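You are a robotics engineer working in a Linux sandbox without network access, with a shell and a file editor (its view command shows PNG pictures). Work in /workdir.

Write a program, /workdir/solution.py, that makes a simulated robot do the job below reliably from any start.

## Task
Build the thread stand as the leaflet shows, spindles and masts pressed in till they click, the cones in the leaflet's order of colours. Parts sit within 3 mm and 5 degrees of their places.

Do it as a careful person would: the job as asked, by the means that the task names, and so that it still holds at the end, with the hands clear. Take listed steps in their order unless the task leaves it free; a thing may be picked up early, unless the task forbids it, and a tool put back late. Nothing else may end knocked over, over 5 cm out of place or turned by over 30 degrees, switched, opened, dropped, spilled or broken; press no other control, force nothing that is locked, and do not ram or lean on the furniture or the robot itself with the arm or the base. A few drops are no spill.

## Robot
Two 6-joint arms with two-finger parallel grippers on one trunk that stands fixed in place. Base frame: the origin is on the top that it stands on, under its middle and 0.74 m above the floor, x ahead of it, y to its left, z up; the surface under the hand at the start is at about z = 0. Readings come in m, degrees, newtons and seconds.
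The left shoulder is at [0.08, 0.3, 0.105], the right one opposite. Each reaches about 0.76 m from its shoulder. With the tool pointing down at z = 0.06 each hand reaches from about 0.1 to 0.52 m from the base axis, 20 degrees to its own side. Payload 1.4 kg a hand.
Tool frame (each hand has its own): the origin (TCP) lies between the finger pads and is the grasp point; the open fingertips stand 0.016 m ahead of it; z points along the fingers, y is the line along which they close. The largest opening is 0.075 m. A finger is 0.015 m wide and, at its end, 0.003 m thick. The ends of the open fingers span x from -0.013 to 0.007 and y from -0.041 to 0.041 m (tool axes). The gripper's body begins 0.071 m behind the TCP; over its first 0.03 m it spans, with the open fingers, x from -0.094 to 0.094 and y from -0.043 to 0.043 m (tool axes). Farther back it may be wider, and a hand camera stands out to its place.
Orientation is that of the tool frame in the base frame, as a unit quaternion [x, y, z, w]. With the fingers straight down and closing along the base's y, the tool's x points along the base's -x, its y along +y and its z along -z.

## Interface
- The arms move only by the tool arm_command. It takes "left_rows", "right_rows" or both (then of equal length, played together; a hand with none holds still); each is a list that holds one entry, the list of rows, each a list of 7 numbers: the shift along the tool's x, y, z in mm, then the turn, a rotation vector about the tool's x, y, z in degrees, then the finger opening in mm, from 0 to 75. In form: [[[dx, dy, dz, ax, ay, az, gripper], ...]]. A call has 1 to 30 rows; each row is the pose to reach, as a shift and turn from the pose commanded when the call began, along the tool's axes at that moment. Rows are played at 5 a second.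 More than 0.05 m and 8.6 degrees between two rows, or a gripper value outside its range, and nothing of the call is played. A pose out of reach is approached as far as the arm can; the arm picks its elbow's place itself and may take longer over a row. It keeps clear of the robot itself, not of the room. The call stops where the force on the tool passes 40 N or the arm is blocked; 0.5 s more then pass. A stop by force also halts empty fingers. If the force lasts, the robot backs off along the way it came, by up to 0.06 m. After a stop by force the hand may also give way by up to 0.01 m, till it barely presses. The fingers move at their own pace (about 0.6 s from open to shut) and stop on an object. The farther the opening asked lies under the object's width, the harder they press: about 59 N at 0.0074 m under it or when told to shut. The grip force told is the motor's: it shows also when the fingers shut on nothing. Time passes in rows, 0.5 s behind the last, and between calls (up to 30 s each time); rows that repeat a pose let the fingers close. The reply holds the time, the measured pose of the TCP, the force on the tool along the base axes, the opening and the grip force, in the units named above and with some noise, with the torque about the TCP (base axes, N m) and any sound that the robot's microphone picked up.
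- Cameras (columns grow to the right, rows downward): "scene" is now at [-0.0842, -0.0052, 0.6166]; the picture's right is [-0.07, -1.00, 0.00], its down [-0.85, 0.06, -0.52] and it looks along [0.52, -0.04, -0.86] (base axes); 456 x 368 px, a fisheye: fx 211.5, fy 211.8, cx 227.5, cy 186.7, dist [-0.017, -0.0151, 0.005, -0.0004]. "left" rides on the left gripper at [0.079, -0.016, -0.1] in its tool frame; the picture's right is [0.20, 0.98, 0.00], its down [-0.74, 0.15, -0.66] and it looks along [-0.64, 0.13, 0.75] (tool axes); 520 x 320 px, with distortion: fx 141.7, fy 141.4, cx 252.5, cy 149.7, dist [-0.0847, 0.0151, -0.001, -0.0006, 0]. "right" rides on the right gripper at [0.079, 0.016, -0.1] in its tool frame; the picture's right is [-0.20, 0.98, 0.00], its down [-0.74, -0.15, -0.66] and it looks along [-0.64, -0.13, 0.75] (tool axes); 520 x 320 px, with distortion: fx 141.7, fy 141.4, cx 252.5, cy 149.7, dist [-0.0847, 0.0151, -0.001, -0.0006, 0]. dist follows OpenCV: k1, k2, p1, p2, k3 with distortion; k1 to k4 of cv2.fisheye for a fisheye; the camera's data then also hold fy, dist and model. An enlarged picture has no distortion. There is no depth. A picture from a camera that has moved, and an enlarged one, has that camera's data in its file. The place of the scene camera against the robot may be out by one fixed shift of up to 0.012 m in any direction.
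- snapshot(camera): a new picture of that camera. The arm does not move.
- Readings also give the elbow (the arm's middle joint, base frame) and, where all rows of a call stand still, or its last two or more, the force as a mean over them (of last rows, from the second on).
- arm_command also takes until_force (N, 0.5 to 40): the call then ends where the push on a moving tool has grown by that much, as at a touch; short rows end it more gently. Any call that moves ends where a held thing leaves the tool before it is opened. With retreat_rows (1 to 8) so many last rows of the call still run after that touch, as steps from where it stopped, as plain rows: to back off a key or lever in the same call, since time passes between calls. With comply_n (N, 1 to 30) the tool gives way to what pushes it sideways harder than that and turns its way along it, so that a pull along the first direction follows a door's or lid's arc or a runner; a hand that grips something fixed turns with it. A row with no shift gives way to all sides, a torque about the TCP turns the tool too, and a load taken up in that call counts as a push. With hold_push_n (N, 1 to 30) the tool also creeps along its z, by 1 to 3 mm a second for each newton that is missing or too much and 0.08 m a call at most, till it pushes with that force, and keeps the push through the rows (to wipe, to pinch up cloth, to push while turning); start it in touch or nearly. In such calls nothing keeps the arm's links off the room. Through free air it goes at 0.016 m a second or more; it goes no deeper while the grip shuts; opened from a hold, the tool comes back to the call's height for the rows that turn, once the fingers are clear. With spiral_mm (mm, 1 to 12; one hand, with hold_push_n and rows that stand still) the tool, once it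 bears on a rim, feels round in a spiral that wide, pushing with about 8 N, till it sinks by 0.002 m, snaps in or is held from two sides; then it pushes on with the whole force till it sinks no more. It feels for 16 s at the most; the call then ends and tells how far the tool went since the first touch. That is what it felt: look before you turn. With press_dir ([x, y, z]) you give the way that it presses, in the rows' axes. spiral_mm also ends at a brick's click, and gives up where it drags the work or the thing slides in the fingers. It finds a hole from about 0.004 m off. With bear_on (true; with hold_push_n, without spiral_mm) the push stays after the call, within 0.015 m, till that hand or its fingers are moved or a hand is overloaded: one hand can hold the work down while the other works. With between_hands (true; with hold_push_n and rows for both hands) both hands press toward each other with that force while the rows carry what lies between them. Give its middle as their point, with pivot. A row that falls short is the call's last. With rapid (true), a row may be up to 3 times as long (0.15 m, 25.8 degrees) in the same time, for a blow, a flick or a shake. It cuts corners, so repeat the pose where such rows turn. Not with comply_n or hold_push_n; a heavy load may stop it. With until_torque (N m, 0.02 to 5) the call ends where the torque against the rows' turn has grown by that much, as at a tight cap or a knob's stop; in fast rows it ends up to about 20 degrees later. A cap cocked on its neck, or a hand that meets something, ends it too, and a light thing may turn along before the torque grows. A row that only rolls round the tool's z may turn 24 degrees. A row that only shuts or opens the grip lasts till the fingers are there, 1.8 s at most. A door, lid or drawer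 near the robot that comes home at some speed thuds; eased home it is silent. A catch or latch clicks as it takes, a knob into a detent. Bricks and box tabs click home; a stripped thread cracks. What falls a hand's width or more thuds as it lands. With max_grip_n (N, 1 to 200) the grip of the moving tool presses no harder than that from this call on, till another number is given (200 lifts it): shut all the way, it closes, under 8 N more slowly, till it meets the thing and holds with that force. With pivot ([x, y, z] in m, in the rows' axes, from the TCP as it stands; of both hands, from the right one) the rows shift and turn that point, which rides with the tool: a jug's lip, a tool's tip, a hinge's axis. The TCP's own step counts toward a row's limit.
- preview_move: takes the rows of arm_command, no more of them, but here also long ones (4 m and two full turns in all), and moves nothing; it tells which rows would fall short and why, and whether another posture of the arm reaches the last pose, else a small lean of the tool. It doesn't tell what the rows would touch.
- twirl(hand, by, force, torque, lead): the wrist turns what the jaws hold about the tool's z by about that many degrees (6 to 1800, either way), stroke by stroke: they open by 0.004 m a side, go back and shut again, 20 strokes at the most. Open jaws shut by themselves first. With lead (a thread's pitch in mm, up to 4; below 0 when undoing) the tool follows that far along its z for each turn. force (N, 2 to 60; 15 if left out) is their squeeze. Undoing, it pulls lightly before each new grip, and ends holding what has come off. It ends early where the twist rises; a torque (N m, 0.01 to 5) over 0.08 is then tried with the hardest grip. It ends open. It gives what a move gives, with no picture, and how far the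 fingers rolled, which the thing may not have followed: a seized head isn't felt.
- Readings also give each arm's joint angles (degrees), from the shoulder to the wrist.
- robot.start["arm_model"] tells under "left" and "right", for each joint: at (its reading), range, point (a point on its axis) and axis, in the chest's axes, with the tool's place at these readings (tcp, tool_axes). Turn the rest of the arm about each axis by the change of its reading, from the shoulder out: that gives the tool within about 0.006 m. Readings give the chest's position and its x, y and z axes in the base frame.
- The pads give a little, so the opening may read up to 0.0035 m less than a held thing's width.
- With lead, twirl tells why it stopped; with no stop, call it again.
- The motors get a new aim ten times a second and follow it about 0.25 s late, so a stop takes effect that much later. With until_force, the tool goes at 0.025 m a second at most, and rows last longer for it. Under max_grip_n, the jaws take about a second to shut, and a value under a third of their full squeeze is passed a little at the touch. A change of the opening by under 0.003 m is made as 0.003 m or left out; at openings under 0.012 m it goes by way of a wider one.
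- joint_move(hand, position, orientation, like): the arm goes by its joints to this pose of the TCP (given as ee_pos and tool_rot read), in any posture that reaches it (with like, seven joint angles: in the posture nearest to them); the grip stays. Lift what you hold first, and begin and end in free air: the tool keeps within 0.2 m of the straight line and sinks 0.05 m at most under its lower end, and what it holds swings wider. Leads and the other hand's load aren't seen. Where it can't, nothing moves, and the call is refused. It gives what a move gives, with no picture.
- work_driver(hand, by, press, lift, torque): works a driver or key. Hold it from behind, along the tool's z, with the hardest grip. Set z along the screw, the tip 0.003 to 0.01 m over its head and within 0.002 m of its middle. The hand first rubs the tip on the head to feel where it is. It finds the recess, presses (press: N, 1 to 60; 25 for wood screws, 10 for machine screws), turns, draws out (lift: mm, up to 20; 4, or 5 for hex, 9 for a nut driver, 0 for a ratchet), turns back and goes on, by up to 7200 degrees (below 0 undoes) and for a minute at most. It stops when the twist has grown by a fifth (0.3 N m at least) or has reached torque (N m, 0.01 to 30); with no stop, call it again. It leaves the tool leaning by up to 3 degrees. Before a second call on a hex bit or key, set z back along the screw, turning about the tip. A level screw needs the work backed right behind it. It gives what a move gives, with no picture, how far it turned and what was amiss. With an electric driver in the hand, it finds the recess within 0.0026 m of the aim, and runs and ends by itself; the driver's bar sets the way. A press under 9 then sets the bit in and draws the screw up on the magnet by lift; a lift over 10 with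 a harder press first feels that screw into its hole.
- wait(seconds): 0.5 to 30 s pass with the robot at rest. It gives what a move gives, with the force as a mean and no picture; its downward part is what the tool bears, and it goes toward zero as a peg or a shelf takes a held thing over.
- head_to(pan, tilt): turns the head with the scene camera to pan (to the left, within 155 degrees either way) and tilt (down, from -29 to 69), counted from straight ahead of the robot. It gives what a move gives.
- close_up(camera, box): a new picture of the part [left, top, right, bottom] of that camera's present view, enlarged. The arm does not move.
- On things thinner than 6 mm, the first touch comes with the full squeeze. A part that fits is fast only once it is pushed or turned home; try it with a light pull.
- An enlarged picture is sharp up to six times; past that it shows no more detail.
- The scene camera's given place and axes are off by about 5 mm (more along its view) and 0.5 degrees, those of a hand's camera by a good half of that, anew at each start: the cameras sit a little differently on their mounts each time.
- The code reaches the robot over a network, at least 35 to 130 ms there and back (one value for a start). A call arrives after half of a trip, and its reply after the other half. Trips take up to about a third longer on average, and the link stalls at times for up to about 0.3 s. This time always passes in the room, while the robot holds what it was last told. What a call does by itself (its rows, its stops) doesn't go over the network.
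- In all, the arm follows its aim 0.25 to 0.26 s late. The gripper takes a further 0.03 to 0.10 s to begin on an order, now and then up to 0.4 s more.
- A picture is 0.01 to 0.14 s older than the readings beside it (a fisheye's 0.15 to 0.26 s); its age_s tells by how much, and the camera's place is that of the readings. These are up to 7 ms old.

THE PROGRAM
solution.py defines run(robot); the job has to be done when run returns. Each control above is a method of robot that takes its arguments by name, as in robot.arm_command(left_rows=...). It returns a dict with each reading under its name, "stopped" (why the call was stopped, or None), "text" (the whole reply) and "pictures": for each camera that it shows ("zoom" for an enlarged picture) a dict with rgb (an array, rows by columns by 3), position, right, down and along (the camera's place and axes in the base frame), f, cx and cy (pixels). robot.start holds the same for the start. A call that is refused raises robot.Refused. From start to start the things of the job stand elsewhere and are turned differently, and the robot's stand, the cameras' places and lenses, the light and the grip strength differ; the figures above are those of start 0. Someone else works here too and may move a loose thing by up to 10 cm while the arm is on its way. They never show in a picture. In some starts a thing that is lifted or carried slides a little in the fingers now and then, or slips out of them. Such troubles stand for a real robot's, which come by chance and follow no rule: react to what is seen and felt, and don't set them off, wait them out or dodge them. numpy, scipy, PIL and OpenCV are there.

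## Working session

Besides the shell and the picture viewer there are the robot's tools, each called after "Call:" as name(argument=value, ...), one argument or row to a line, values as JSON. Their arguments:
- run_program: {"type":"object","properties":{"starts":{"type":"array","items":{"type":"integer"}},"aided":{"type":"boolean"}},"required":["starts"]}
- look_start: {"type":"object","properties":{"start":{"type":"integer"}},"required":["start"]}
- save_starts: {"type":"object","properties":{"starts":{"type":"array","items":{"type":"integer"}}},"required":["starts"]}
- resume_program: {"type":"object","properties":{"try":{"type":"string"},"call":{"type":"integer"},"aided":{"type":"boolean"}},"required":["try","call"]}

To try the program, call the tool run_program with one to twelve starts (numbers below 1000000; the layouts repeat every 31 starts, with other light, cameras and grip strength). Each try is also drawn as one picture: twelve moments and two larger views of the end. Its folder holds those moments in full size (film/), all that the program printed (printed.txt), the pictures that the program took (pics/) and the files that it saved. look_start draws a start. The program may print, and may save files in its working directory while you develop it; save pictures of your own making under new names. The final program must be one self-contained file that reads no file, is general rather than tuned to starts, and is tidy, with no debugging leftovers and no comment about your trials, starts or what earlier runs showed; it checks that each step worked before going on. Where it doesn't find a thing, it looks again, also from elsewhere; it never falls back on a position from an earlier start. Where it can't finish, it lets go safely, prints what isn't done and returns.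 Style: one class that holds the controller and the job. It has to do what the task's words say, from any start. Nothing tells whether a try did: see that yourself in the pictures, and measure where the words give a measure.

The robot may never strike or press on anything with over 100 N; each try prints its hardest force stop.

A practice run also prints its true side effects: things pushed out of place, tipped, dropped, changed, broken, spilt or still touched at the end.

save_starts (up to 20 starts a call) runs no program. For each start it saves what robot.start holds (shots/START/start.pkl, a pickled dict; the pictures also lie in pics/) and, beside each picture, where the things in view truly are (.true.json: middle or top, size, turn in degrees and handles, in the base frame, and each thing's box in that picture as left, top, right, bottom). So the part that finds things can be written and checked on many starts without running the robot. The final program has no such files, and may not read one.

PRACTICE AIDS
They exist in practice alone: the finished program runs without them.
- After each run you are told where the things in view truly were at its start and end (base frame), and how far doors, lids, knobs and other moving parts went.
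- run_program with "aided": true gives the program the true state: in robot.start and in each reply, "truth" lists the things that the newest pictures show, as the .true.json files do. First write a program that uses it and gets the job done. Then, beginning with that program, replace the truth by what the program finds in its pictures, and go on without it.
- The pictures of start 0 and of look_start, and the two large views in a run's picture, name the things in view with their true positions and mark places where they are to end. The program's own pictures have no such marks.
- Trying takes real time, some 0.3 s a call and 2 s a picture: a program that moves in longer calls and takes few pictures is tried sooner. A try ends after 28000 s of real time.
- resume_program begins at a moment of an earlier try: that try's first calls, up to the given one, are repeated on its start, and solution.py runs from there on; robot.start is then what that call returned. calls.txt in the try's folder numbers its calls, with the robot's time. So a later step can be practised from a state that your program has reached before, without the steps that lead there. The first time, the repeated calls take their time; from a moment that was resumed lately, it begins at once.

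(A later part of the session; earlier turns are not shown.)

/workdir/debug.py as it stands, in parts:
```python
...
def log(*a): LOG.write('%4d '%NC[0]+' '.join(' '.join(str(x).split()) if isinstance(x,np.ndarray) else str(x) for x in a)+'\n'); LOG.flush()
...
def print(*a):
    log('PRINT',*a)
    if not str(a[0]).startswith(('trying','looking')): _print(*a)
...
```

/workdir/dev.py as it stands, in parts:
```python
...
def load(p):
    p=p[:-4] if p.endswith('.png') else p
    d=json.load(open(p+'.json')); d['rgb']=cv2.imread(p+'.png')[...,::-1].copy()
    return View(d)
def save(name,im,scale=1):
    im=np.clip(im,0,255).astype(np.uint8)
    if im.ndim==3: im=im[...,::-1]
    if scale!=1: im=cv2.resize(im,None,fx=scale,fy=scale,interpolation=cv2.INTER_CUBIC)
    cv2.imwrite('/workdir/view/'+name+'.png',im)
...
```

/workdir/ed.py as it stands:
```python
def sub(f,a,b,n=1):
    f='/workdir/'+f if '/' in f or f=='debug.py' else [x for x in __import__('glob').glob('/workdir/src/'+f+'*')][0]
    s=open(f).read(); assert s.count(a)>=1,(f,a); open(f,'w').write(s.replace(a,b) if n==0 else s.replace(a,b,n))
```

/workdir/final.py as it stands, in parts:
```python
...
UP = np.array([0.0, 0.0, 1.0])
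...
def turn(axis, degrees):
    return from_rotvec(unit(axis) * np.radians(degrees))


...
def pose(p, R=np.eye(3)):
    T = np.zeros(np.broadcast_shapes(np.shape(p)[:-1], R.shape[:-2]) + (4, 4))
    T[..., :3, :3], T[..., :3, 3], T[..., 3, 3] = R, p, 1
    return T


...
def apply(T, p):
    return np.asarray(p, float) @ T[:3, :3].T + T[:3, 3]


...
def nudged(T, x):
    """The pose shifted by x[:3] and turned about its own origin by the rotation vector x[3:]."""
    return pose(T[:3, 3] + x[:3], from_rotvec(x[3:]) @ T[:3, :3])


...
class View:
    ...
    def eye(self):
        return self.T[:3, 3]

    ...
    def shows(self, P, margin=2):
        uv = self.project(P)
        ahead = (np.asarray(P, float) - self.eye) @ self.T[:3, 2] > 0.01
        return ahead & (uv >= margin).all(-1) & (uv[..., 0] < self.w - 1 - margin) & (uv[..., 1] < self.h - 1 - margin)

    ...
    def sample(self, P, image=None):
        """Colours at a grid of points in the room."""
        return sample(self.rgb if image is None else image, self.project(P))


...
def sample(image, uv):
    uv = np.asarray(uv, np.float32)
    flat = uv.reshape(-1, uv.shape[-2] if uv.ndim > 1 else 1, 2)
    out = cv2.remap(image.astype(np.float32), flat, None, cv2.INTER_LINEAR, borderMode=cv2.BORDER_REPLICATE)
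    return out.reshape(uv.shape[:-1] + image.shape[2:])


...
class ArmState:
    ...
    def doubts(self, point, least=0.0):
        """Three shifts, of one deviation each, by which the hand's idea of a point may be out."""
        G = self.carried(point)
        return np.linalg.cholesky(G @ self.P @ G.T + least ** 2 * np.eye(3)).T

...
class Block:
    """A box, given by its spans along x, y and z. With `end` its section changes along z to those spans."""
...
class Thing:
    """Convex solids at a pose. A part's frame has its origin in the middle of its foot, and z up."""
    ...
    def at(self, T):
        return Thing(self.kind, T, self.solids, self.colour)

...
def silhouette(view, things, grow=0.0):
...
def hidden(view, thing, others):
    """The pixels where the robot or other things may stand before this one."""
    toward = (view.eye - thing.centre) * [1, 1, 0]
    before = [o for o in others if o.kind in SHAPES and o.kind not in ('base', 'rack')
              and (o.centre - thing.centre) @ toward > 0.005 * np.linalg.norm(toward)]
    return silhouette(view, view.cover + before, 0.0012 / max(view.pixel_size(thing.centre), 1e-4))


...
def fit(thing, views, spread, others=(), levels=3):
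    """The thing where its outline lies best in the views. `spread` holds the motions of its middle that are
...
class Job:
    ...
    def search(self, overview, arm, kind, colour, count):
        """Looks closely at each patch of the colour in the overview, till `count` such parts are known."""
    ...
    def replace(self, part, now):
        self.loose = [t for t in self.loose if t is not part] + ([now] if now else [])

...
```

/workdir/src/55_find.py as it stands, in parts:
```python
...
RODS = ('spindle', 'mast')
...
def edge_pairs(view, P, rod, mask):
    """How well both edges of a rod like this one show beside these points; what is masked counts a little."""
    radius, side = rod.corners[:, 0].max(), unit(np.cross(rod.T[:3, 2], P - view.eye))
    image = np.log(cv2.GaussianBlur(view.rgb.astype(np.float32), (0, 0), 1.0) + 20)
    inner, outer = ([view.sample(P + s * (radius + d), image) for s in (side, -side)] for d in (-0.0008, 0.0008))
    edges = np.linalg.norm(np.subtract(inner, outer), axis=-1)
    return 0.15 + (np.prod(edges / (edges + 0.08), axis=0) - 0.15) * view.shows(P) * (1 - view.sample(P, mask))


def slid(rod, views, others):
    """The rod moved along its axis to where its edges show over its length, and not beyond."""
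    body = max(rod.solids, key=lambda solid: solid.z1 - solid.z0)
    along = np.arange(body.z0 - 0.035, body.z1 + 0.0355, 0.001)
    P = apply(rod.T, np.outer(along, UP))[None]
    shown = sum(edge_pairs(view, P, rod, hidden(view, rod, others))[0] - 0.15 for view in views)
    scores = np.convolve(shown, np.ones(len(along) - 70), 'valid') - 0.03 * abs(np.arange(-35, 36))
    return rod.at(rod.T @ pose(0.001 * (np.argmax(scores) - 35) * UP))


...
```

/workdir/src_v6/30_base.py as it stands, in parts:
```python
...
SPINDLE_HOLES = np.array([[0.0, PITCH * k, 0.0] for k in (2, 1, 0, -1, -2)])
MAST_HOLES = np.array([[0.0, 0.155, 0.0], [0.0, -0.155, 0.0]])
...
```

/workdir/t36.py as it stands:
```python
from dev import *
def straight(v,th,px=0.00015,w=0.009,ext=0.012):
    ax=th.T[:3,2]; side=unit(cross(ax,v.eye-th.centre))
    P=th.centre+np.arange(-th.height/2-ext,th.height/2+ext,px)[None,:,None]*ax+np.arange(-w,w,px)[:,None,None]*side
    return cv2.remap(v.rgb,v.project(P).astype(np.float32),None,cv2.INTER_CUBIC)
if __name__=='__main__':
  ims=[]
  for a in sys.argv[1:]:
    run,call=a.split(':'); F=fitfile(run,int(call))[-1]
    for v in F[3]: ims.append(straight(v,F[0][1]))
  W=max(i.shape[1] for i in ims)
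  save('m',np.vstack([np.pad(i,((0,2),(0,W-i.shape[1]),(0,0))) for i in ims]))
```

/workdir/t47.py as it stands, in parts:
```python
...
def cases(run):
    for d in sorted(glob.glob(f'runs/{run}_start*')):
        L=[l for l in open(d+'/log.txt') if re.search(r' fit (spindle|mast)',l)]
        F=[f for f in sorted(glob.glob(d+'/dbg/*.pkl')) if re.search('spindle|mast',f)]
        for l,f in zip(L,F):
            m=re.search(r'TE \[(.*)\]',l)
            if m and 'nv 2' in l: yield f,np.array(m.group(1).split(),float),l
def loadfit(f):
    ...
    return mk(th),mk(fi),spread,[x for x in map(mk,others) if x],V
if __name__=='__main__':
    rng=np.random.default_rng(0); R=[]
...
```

```bash
cd /workdir && cat > t48.py <<'E'
from t47 import *
R=pickle.load(open('t47.pkl','rb')); rng=np.random.default_rng(int(sys.argv[3]) if len(sys.argv)>3 else 0)
C=[r for r in R if r[0]==sys.argv[1] and r[1]==sys.argv[2] and abs(r[3])>3]
ims=[]
for i in rng.permutation(len(C))[:7]:
    r=C[i]; th,fi,spread,others,V=loadfit(r[4]); print(r[2:]); row=[]
    for v in V:
        px=(fi.height+0.07)/500
        im=straight(v,fi,px,0.012,0.035)[:,:500].copy(); t=np.arange(500)*px-0.035
        P=apply(fi.T,np.outer(t,UP))[None]; e=edge_pairs(v,P,fi,hidden(v,fi,others))[0]
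        g=np.full((50,500,3),255,np.uint8); cv2.polylines(g,[np.c_[np.arange(500),50-e*50].astype(np.int32)],False,(0,0,0))
        for x in (0,fi.height): cv2.line(g,(int((x+0.035)/px),0),(int((x+0.035)/px),50),(255,0,0))
        row.append(np.vstack([im,g]))
    ims.append(np.hstack(row))
save('m',np.vstack(ims))
E
python3 t48.py held spindle
```

```text
(np.float64(0.8068332612300805), np.float64(-10.193166738769884), 'runs/018_start79/dbg/0180_021_spindle.pkl')
(np.float64(-0.10012275212575847), np.float64(-4.100122752125774), 'runs/018_start62/dbg/0447_062_spindle.pkl')
(np.float64(0.20329032953524442), np.float64(-3.7967096704647427), 'runs/018_start76/dbg/0161_018_spindle.pkl')
(np.float64(1.8137275853852508), np.float64(-4.186272414614682), 'runs/018_start80/dbg/1261_141_spindle.pkl')
(np.float64(0.10148847970585097), np.float64(-11.8985115202933), 'runs/018_start81/dbg/0308_041_spindle.pkl')
(np.float64(0.8083085438871302), np.float64(-11.191691456112821), 'runs/019_start64/dbg/0286_039_spindle.pkl')
(np.float64(0.015564961258298498), np.float64(-12.984435038741662), 'runs/018_start72/dbg/0093_011_spindle.pkl')
```

View /workdir/view/m.png

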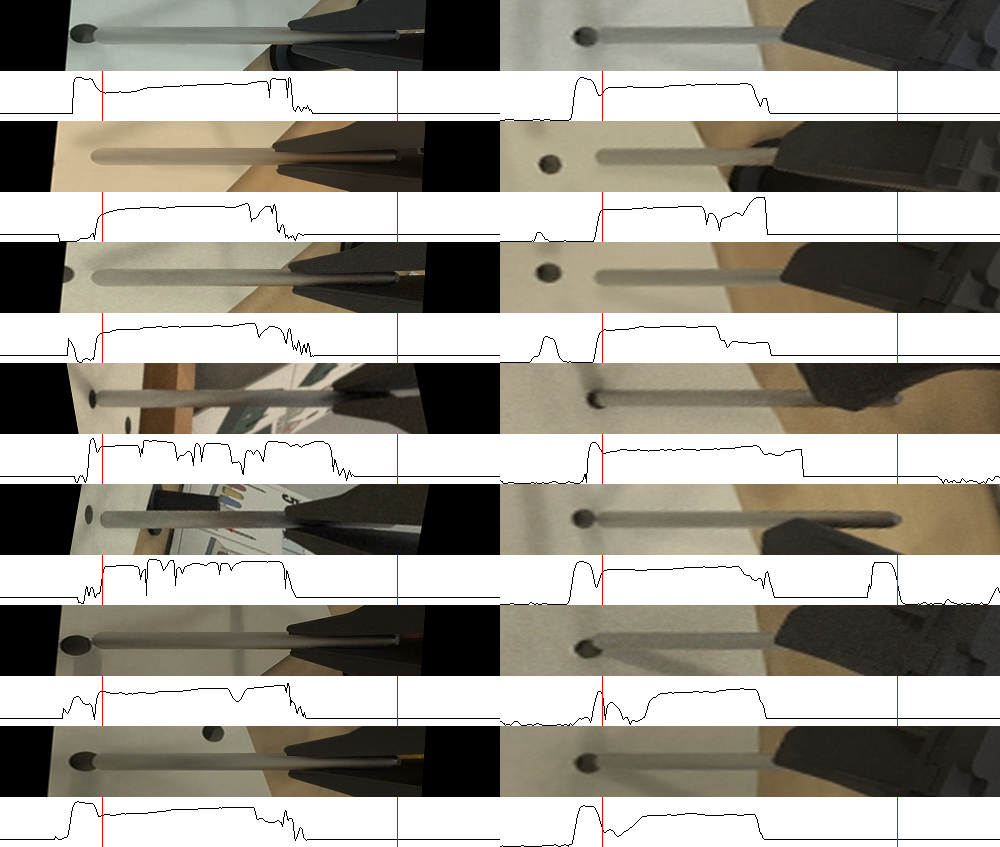

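```bash
cd /workdir && grep -n "BASE_RIM\|HOLES =" src/30_base.py | head; python3 - <<'E'
from ed import sub
sub('55','''def slid(rod, views, others):
    """The rod moved along its axis to where its edges show over its length, and not beyond."""
    body = max(rod.solids, key=lambda solid: solid.z1 - solid.z0)
    along = np.arange(body.z0 - 0.035, body.z1 + 0.0355, 0.001)
    P = apply(rod.T, np.outer(along, UP))[None]
    shown = sum(edge_pairs(view, P, rod, hidden(view, rod, others))[0] - 0.15 for view in views)
    scores = np.convolve(shown, np.ones(len(along) - 70), 'valid') - 0.03 * abs(np.arange(-35, 36))
    return rod.at(rod.T @ pose(0.001 * (np.argmax(scores) - 35) * UP))
''','''def fit_ends(rod, views, spread, others, holes):
    """As `fit`, for a rod that may be far off along its axis: its edges have to show over its length, and not
    beyond. A hole beyond its end would look like more of it."""
    found, body = fit(rod, views, spread, others), max(rod.solids, key=lambda solid: solid.z1 - solid.z0)
    P, shown = apply(found.T, np.outer(np.arange(body.z0 - 0.045, body.z1 + 0.0455, 0.001), UP))[None], 0
    for view in views:
        mask = hidden(view, found, others) | silhouette(view, [holes])
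        shown = shown + edge_pairs(view, P + found.drift * view.doubts.any(), found, mask)[0] - 0.15
    shifts = 0.001 * np.arange(-45, 46)
    shift = shifts[np.argmax(np.convolve(shown - 0.6 * np.maximum(shown, 0), np.ones(len(shown) - 90), 'valid') - 20 * abs(shifts))]
    slid = found if abs(shift) < 0.004 else fit(found.at(found.T @ pose(shift * UP)), views, spread, others)
    found.shift,found.alt=shift,slid
    return slid if slid.match > found.match + 0.01 else found
''')
E
cat > t47b.py <<'E'
from t47 import *
from multiprocessing import Pool
def baseof(f):
    n=int(f.split('/')[-1][:4]); base=None
    for l in open(f.split('/dbg')[0]+'/log.txt'):
        w=l.replace('[',' ').replace(']',' ').split()
        if not w[0].isdigit(): continue
        if int(w[0])>n: break
        if len(w)>1 and w[1]=='base': base=pose(np.array(w[2:5],float)/1000,turn(UP,float(w[5])))
        if len(w)>2 and w[1]=='track' and w[2]!='FAILED': base=nudged(base,np.array([float(w[2]),float(w[3]),0,0,0,float(w[4])])/1000)
    return base
def holes(base):
    H=Thing('holes',base,[Block((h[0]-r,h[0]+r),(h[1]-r,h[1]+r),(0,0)) for hs,r in((SPINDLE_HOLES,0.004),(MAST_HOLES,0.005)) for h in hs]); return H
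def one(c):
    f,te,l,sh=c; th,fi,spread,others,V=loadfit(f)
    cls='lying' if fi.lean>45 and others else 'held' if not others else 'rack'
    if cls=='rack': return None
    V[cls=='held'].doubts=np.eye(3)*(0.0006 if cls=='held' else 0.002)
    ax=fi.T[:3,2]; true=fi.centre-te/1000
    g=fit_ends(fi.at(fi.T@pose(sh*UP)),V,spread,others,holes(baseof(f)))
    return cls,fi.kind,te@ax,(g.centre-true)@ax*1000,f,sh,getattr(g,'shift',None),g.match
if __name__=='__main__':
    rng=np.random.default_rng(0); C=[]
    for run in ('018','019'): C+=list(cases(run))
    C=[C[i] for i in sorted(rng.permutation(len(C))[:int(sys.argv[1])])]
    amp=float(sys.argv[2])
    R=[r for r in Pool(2).map(one,[(*c,rng.uniform(-amp,amp)) for c in C]) if r]
    pickle.dump(R,open('t47.pkl','wb'))
    for cls in('held','lying'):
        for k in RODS:
            a=np.array([r[2:4] for r in R if r[:2]==(cls,k)])
            if len(a): print(cls,k,len(a),'old',np.percentile(a[:,0],[0,2,10,50,90,98,100]),'new',np.percentile(a[:,1],[0,2,10,50,90,98,100]))
    for r in [r for r in R if abs(r[3])>4][:25]: print(r[0],r[1],'%.1f %.1f'%r[2:4],r[4][5:],'%.3f'%r[5],r[6],'%.2f'%r[7])
E
export OMP_NUM_THREADS=1; time python3 t47b.py 500 0
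```

```text
8:SPINDLE_HOLES = np.array([[0.0, PITCH * k, 0.0] for k in (2, 1, 0, -1, -2)])
9:MAST_HOLES = np.array([[0.0, 0.155, 0.0], [0.0, -0.155, 0.0]])
held spindle 256 old [-20.6  -7.7  -0.7   0.2   1.6   3.5  10.4] new [-6.9 -1.7 -0.7  0.2  1.   3.2 12.4]
held mast 154 old [-10.9  -9.7  -8.3   1.6  32.8  37.4  38.5] new [-33.2 -24.8  -9.6  -1.5   6.1  20.4  33.9]
lying spindle 19 old [-26.1 -23.8 -10.7  -0.7   6.5   8.6   9.2] new [-6.2 -5.2 -3.1 -0.6  2.3  8.1  9.2]
lying mast 5 old [-0.2 -0.2 -0.1  2.8 13.1 17.1 18.1] new [-0.3 -0.3 -0.2  2.8 12.9 17.  18. ]
held mast -4.5 -4.5 018_start62/dbg/1001_132_mast.pkl 0.000 -0.006 0.58
held mast -2.0 -9.7 018_start62/dbg/1125_147_mast.pkl 0.000 None 0.73
held mast -3.0 -11.2 018_start72/dbg/0825_108_mast.pkl 0.000 None 0.61
held mast -2.2 -10.6 018_start72/dbg/0832_109_mast.pkl 0.000 None 0.63
held mast -2.3 -10.8 018_start72/dbg/0837_110_mast.pkl 0.000 None 0.61
held mast -1.6 -13.9 018_start72/dbg/0856_112_mast.pkl 0.000 None 0.60
held mast 1.7 4.5 018_start74/dbg/0629_084_mast.pkl 0.000 -0.023 0.58
held mast -3.9 -24.5 018_start74/dbg/0633_085_mast.pkl 0.000 None 0.55
held mast -5.1 -5.5 018_start74/dbg/0645_086_mast.pkl 0.000 -0.007 0.51
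held mast -4.1 -4.2 018_start74/dbg/0669_088_mast.pkl 0.000 -0.012 0.56
held mast -6.8 -6.7 018_start74/dbg/0733_093_mast.pkl 0.000 -0.021 0.54
held mast -8.7 -8.7 018_start74/dbg/0745_094_mast.pkl 0.000 -0.021 0.53
held mast -4.1 -4.6 018_start74/dbg/0785_097_mast.pkl 0.000 -0.03 0.53
held mast -6.4 -30.3 018_start74/dbg/0797_098_mast.pkl 0.000 None 0.54
held mast -9.9 -32.2 018_start74/dbg/0809_099_mast.pkl 0.000 None 0.52
held mast -9.0 -9.1 018_start74/dbg/0825_100_mast.pkl 0.000 -0.009000000000000001 0.51
held mast -10.0 -10.1 018_start74/dbg/0837_101_mast.pkl 0.000 -0.01 0.47
held mast -10.9 -10.9 018_start74/dbg/0848_102_mast.pkl 0.000 -0.01 0.49
held mast -8.5 -33.2 018_start74/dbg/0860_103_mast.pkl 0.000 None 0.53
held mast -9.3 -9.3 018_start74/dbg/0872_104_mast.pkl 0.000 -0.017 0.52
held mast -9.0 -9.1 018_start74/dbg/0887_105_mast.pkl 0.000 -0.008 0.50
held mast -9.0 -9.0 018_start74/dbg/0898_106_mast.pkl 0.000 -0.01 0.49
held mast -8.5 -8.5 018_start74/dbg/0910_107_mast.pkl 0.000 -0.008 0.50
held mast -9.4 -9.4 018_start74/dbg/0922_108_mast.pkl 0.000 -0.008 0.50
held mast -9.7 -9.7 018_start74/dbg/0934_109_mast.pkl 0.000 -0.028 0.48
real	1m35.784s
user	2m15.611s
sys	0m12.789s
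```

```bash
cd /workdir && python3 - <<'E'
import pickle,collections
R=pickle.load(open('t47.pkl','rb'))
D=collections.defaultdict(list)
for r in R:
    if r[:2]==('held','mast'): D[r[4].split('/')[1]].append('%s:%.0f>%.0f'%(r[4].split('/')[-1][:4],r[2],r[3]))
for k,v in D.items(): print(k,' '.join(v[:22]))
E
sed -i 's/abs(r\[3\])>3\]/abs(r[3])>3 and "t74" not in r[4]]/' t48.py; python3 t48.py held mast 1
```

```text
018_start62 0924:-2>-2 0928:-2>-2 0948:-2>-2 0953:-2>-1 0960:-2>-2 0964:-2>-2 0971:-1>-1 0983:-1>-1 0992:-2>-2 0996:-1>-1 1001:-5>-5 1019:-3>-3 1026:-2>-1 1038:-2>-2 1045:-1>-1 1051:-2>-2 1058:-3>-3 1067:-1>-1 1078:-2>-2 1089:-1>-4 1097:-2>-2 1108:-3>-3
018_start72 0815:-2>-2 0825:-3>-11 0832:-2>-11 0837:-2>-11 0856:-2>-14 0861:-1>-2 0868:-3>-3 0888:-2>-2 0895:-2>-2
018_start74 0629:2>4 0633:-4>-25 0645:-5>-5 0657:-3>-3 0669:-4>-4 0681:-5>-4 0697:-3>-3 0709:-5>-4 0721:-4>-4 0733:-7>-7 0745:-9>-9 0773:-3>-3 0785:-4>-5 0797:-6>-30 0809:-10>-32 0825:-9>-9 0837:-10>-10 0848:-11>-11 0860:-8>-33 0872:-9>-9 0887:-9>-9 0898:-9>-9
(np.float64(-2.2968726646171924), np.float64(-10.817734275719616), 'runs/018_start72/dbg/0837_110_mast.pkl', 0.0, None, np.float64(0.6136658093393101))
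(np.float64(-4.503485536718557), np.float64(-4.522959347909635), 'runs/018_start62/dbg/1001_132_mast.pkl', 0.0, np.float64(-0.006), np.float64(0.5782709626679845))
(np.float64(-0.7888518388541044), np.float64(-3.8910187933388896), 'runs/018_start62/dbg/1089_142_mast.pkl', 0.0, None, np.float64(0.5629069284581817))
(np.float64(-2.195536990611384), np.float64(-10.579922552918203), 'runs/018_start72/dbg/0832_109_mast.pkl', 0.0, None, np.float64(0.6330173334515087))
(np.float64(-2.0002744098598217), np.float64(-9.693709528811274), 'runs/018_start62/dbg/1125_147_mast.pkl', 0.0, None, np.float64(0.7288024893052272))
(np.float64(-1.5922823607157925), np.float64(-13.857796105562588), 'runs/018_start72/dbg/0856_112_mast.pkl', 0.0, None, np.float64(0.6000320267146474))
(np.float64(-2.992441559658498), np.float64(-11.18573360392949), 'runs/018_start72/dbg/0825_108_mast.pkl', 0.0, None, np.float64(0.6067846151660878))
```

View /workdir/view/m.png

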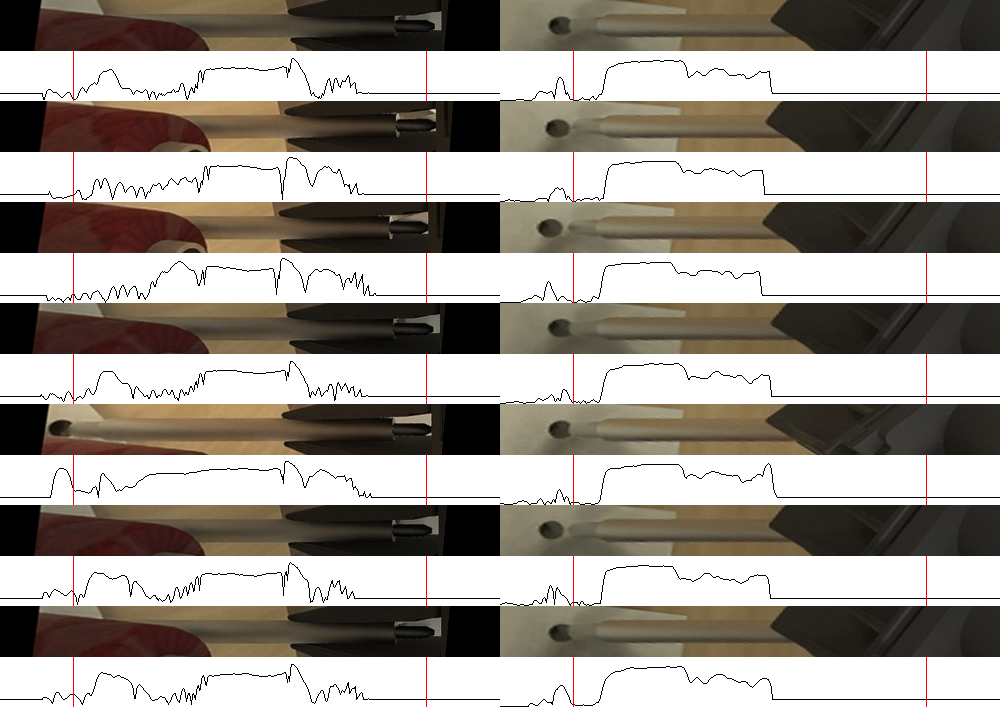

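```bash
cd /workdir && python3 - <<'E'
from ed import sub
sub('55','''    return 0.15 + (np.prod(edges / (edges + 0.08), axis=0) - 0.15) * view.shows(P) * (1 - view.sample(P, mask))''',
'''    masked = np.max([view.sample(P + s * radius, mask) for s in (side, -side)], axis=0)
    return 0.15 + (np.prod(edges / (edges + 0.08), axis=0) - 0.15) * view.shows(P) * (1 - masked)''')
sub('./t47b.py',"    ax=fi.T[:3,2];","    if cls=='held' and fi.kind=='mast': others=[Thing('cone',baseof(f)@pose(h+0.0045*UP),colour='red') for h in SPINDLE_HOLES]\n    ax=fi.T[:3,2];")
sub('./t47b.py',"C+=list(cases(run))","C+=[c for c in cases(run) if 't74' not in c[0]]")
E
export OMP_NUM_THREADS=1; python3 t47b.py 500 0 | cut -c1-140| head -20;  python3 t47b.py 300 0.025 | cut -c1-140 | head -24
```

```text
held spindle 299 old [-20.6  -8.4  -0.7   0.2   1.7   4.3  11.5] new [-9.2 -7.7 -1.1  0.2  1.   3.4 12.4]
held mast 40 old [-4.5 -3.3 -2.6 -1.9 -1.2 -0.8 -0.7] new [-4.5 -3.4 -2.6 -1.9 -1.4 -0.8 -0.7]
lying spindle 22 old [-26.1 -23.4 -11.3  -0.5   6.9   8.5   9.2] new [-6.2 -5.3 -3.7 -0.7  3.7  8.   9.2]
held mast -4.5 -4.5 018_start62/dbg/1001_132_mast.pkl 0.000 -0.001 0.66
held spindle 0.8 -7.6 018_start63/dbg/0220_027_spindle.pkl 0.000 None 0.74
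held spindle 0.9 -9.2 018_start63/dbg/0231_029_spindle.pkl 0.000 None 0.74
held spindle 1.4 -6.6 018_start63/dbg/0301_038_spindle.pkl 0.000 None 0.70
held spindle -0.1 -8.5 018_start68/dbg/0094_011_spindle.pkl 0.000 None 0.77
held spindle 0.0 -8.0 018_start68/dbg/0167_019_spindle.pkl 0.000 None 0.77
held spindle 0.9 -7.4 018_start68/dbg/0223_026_spindle.pkl 0.000 None 0.78
held spindle 1.3 -7.1 018_start68/dbg/0227_027_spindle.pkl 0.000 None 0.75
held spindle 0.8 -8.1 018_start73/dbg/0271_031_spindle.pkl 0.000 None 0.72
held spindle 0.4 -8.0 018_start76/dbg/0173_019_spindle.pkl 0.000 None 0.76
held spindle 3.5 -4.1 018_start80/dbg/1131_127_spindle.pkl 0.000 None 0.74
held spindle 2.3 -4.4 018_start80/dbg/1142_128_spindle.pkl 0.000 None 0.73
held spindle 4.2 9.2 018_start80/dbg/1346_152_spindle.pkl 0.000 None 0.45
held spindle 6.6 6.9 018_start80/dbg/1350_153_spindle.pkl 0.000 0.001 0.45
held spindle 7.2 8.8 018_start80/dbg/1362_154_spindle.pkl 0.000 -0.001 0.47
held spindle 7.8 7.8 018_start80/dbg/1374_155_spindle.pkl 0.000 -0.001 0.45
held spindle 10.4 12.4 018_start80/dbg/1386_156_spindle.pkl 0.000 -0.008 0.52
held spindle 207 old [-20.6  -1.8  -0.6   0.2   1.1   2.6  10.4] new [-19.  -15.   -9.1  -0.4   0.5   1.2  30.4]
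held mast 28 old [-4.5 -3.6 -2.6 -1.9 -1.2 -0.8 -0.7] new [-15.3 -15.1 -10.3  -3.   -1.6  13.6  18.1]
lying spindle 17 old [-26.1 -24.1 -14.8  -0.7   6.5   7.4   7.6] new [-4.2 -4.  -3.6  0.1  5.1  8.   8.4]
held spindle 0.6 -6.0 018_start62/dbg/0164_019_spindle.pkl -0.007 0.002 0.66
held mast -1.8 18.1 018_start62/dbg/0928_121_mast.pkl 0.020 -0.03 0.61
held mast -1.8 -11.9 018_start62/dbg/0948_124_mast.pkl -0.021 None 0.66
held mast -1.4 -5.4 018_start62/dbg/0983_129_mast.pkl 0.009 None 0.67
held mast -1.5 -5.8 018_start62/dbg/0992_130_mast.pkl -0.007 0.0 0.69
held mast -1.1 -4.1 018_start62/dbg/0996_131_mast.pkl -0.009 None 0.68
held mast -4.5 -4.8 018_start62/dbg/1001_132_mast.pkl 0.022 None 0.65
held mast -2.7 -15.3 018_start62/dbg/1019_134_mast.pkl -0.015 0.009000000000000001 0.68
held mast -1.2 -9.6 018_start62/dbg/1045_137_mast.pkl -0.017 None 0.67
held mast -1.5 -14.8 018_start62/dbg/1078_141_mast.pkl -0.014 0.01 0.68
held mast -2.9 -7.5 018_start62/dbg/1108_145_mast.pkl -0.024 None 0.66
held mast -2.2 9.7 018_start62/dbg/1119_146_mast.pkl 0.011 -0.019 0.64
held spindle 0.6 -11.2 018_start63/dbg/0113_014_spindle.pkl -0.021 None 0.77
held spindle 0.1 -9.2 018_start63/dbg/0151_019_spindle.pkl -0.013 0.0 0.74
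held spindle 0.2 -9.0 018_start63/dbg/0215_026_spindle.pkl -0.017 None 0.80
held spindle 0.7 -8.9 018_start63/dbg/0227_028_spindle.pkl 0.010 None 0.79
held spindle 0.5 -8.9 018_start63/dbg/0238_030_spindle.pkl -0.018 None 0.76
held spindle 1.4 -7.1 018_start63/dbg/0301_038_spindle.pkl -0.008 0.0 0.70
held spindle -1.8 -13.7 018_start64/dbg/0102_013_spindle.pkl -0.012 0.0 0.72
held spindle -1.7 -14.0 018_start64/dbg/0105_014_spindle.pkl -0.021 None 0.71
held spindle -0.7 -11.0 018_start64/dbg/0148_019_spindle.pkl -0.020 None 0.64
```

```bash
cd /workdir && python3 - <<'E'
from ed import sub
sub('./t47.py',"""        L=[l for l in open(d+'/log.txt') if re.search(r' fit (spindle|mast)',l)]""","""        A=[l for l in open(d+'/log.txt') if not re.search(' reg | press |rested',l)]
        L=[l+('FIRST' if 'travel' in p else '') for p,l in zip(A,A[1:]) if re.search(r' fit (spindle|mast)',l)]""")
sub('./t47b.py',"for run in ('018','019'): C+=[c for c in cases(run) if 't74' not in c[0]]","for run in ('017','018','019'): C+=[c for c in cases(run) if 't74' not in c[0] and 'FIRST' in c[2]]")
E
export OMP_NUM_THREADS=1; python3 t47b.py 700 0 | cut -c1-140| head -20;  python3 t47b.py 500 0.025 | cut -c1-140 | head -28
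```

```text
held spindle 163 old [-31.6  -9.2  -1.3   0.    1.2   3.8  11.5] new [-7.8 -1.4 -0.5  0.5  1.9  2.6  9.2]
held mast 4 old [-2.4 -2.4 -2.2 -1.8 -0.8 -0.5 -0.4] new [-2.4 -2.4 -2.3 -1.9 -0.8 -0.5 -0.4]
lying spindle 36 old [-26.1 -21.6  -7.3  -0.3   4.4   8.1   9.2] new [-6.2 -4.7 -3.3  0.6  3.5  7.2  9.2]
held spindle -5.1 -4.5 017_start35/dbg/0948_120_spindle.pkl 0.000 -0.002 0.54
held spindle -8.5 -7.8 017_start35/dbg/0973_123_spindle.pkl 0.000 0.0 0.45
held spindle 4.2 9.2 018_start80/dbg/1346_152_spindle.pkl 0.000 None 0.45
lying spindle 6.2 6.3 019_start64/dbg/0119_017_spindle.pkl 0.000 0.0 0.61
lying spindle 9.2 9.2 019_start64/dbg/0192_028_spindle.pkl 0.000 -0.003 0.52
lying spindle -6.1 -6.2 019_start64/dbg/0352_047_spindle.pkl 0.000 0.001 0.42
lying spindle 7.0 -4.1 019_start76/dbg/0131_018_spindle.pkl 0.000 None 0.65
held spindle 163 old [-31.6  -9.2  -1.3   0.    1.2   3.8  11.5] new [-26.  -21.4  -1.9   0.2   1.8   2.6  21.1]
held mast 4 old [-2.4 -2.4 -2.2 -1.8 -0.8 -0.5 -0.4] new [-19.9 -18.8 -14.4  -1.5  -0.7  -0.5  -0.5]
lying spindle 36 old [-26.1 -21.6  -7.3  -0.3   4.4   8.1   9.2] new [-22.3 -20.7  -2.5   0.5   4.    6.2   6.2]
held spindle 1.3 -19.9 017_start34/dbg/0860_096_spindle.pkl 0.011 None 0.64
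held spindle 1.6 -12.8 017_start34/dbg/2325_252_spindle.pkl -0.007 None 0.57
held spindle -8.5 -26.0 017_start35/dbg/0973_123_spindle.pkl -0.021 -0.003 0.53
held spindle -0.4 -21.9 017_start39/dbg/0400_060_spindle.pkl -0.024 -0.004 0.62
held mast -0.4 -19.9 017_start39/dbg/0890_123_mast.pkl -0.020 0.012 0.61
held spindle -1.8 -6.4 017_start40/dbg/0082_010_spindle.pkl -0.005 0.002 0.50
held spindle 0.2 -22.8 017_start40/dbg/0387_072_spindle.pkl -0.023 0.0 0.67
held spindle 0.6 21.1 017_start40/dbg/0442_079_spindle.pkl 0.022 -0.024 0.65
held spindle -0.3 -19.1 017_start44/dbg/1724_191_spindle.pkl -0.005 None 0.64
held spindle 0.0 -22.1 017_start46/dbg/1439_161_spindle.pkl 0.014 None 0.64
held spindle 4.4 4.6 017_start47/dbg/0248_036_spindle.pkl -0.011 None 0.66
held spindle -0.5 -15.8 018_start64/dbg/0272_033_spindle.pkl -0.014 0.01 0.63
lying spindle 0.9 6.2 018_start72/dbg/0282_038_spindle.pkl -0.008 None 0.62
held spindle -0.3 -7.4 018_start72/dbg/0292_039_spindle.pkl -0.010 0.003 0.59
lying spindle 0.7 6.2 018_start79/dbg/0306_042_spindle.pkl 0.006 -0.003 0.74
held spindle 4.2 9.1 018_start80/dbg/1346_152_spindle.pkl -0.009 None 0.45
lying spindle 6.2 -5.7 019_start64/dbg/0119_017_spindle.pkl -0.012 0.012 0.60
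lying spindle 9.2 4.5 019_start64/dbg/0192_028_spindle.pkl -0.011 None 0.60
lying spindle -6.1 -22.3 019_start64/dbg/0352_047_spindle.pkl -0.017 0.017 0.46
lying spindle -2.6 -20.0 019_start64/dbg/0357_048_spindle.pkl -0.018 0.02 0.53
lying spindle 1.3 5.1 019_start76/dbg/0250_036_spindle.pkl -0.021 None 0.60
```

```bash
cd /workdir && python3 - <<'E'
from ed import sub
sub('55',"return slid if slid.match > found.match + 0.01 else found","return slid if slid.match > found.match - 0.05 else found")
E
export OMP_NUM_THREADS=1; python3 t47b.py 700 0 | cut -c1-140| head -14;  python3 t47b.py 500 0.025 | cut -c1-140 | head -3
```

```text
held spindle 163 old [-31.6  -9.2  -1.3   0.    1.2   3.8  11.5] new [-21.2  -4.   -0.9   0.2   1.9   2.6   9.2]
held mast 4 old [-2.4 -2.4 -2.2 -1.8 -0.8 -0.5 -0.4] new [-2.5 -2.5 -2.5 -2.2 -1.8 -1.8 -1.8]
lying spindle 36 old [-26.1 -21.6  -7.3  -0.3   4.4   8.1   9.2] new [-6.2 -4.7 -3.3  1.   5.4  7.2  9.2]
lying spindle 2.5 6.0 017_start31/dbg/0300_044_spindle.pkl 0.000 None 0.68
held spindle -0.6 -21.2 017_start31/dbg/2197_248_spindle.pkl 0.000 None 0.63
lying spindle 2.3 4.8 017_start32/dbg/0293_043_spindle.pkl 0.000 None 0.68
held spindle -5.1 -4.5 017_start35/dbg/0948_120_spindle.pkl 0.000 -0.002 0.54
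held spindle -8.5 -7.8 017_start35/dbg/0973_123_spindle.pkl 0.000 0.0 0.45
held spindle -0.3 -19.2 017_start44/dbg/1724_191_spindle.pkl 0.000 None 0.64
lying spindle 0.9 6.3 018_start72/dbg/0282_038_spindle.pkl 0.000 None 0.62
held spindle 4.2 9.2 018_start80/dbg/1346_152_spindle.pkl 0.000 None 0.45
lying spindle 6.2 6.3 019_start64/dbg/0119_017_spindle.pkl 0.000 0.0 0.61
lying spindle 9.2 9.2 019_start64/dbg/0192_028_spindle.pkl 0.000 -0.003 0.52
lying spindle -6.1 -6.2 019_start64/dbg/0352_047_spindle.pkl 0.000 0.001 0.42
held spindle 163 old [-31.6  -9.2  -1.3   0.    1.2   3.8  11.5] new [-26.  -21.9  -2.1   0.1   1.8   2.5   9.1]
held mast 4 old [-2.4 -2.4 -2.2 -1.8 -0.8 -0.5 -0.4] new [-8.5 -8.1 -6.5 -1.5 -0.7 -0.5 -0.5]
lying spindle 36 old [-26.1 -21.6  -7.3  -0.3   4.4   8.1   9.2] new [-6.1 -4.9 -2.4  0.5  5.6  8.1 11.7]
```

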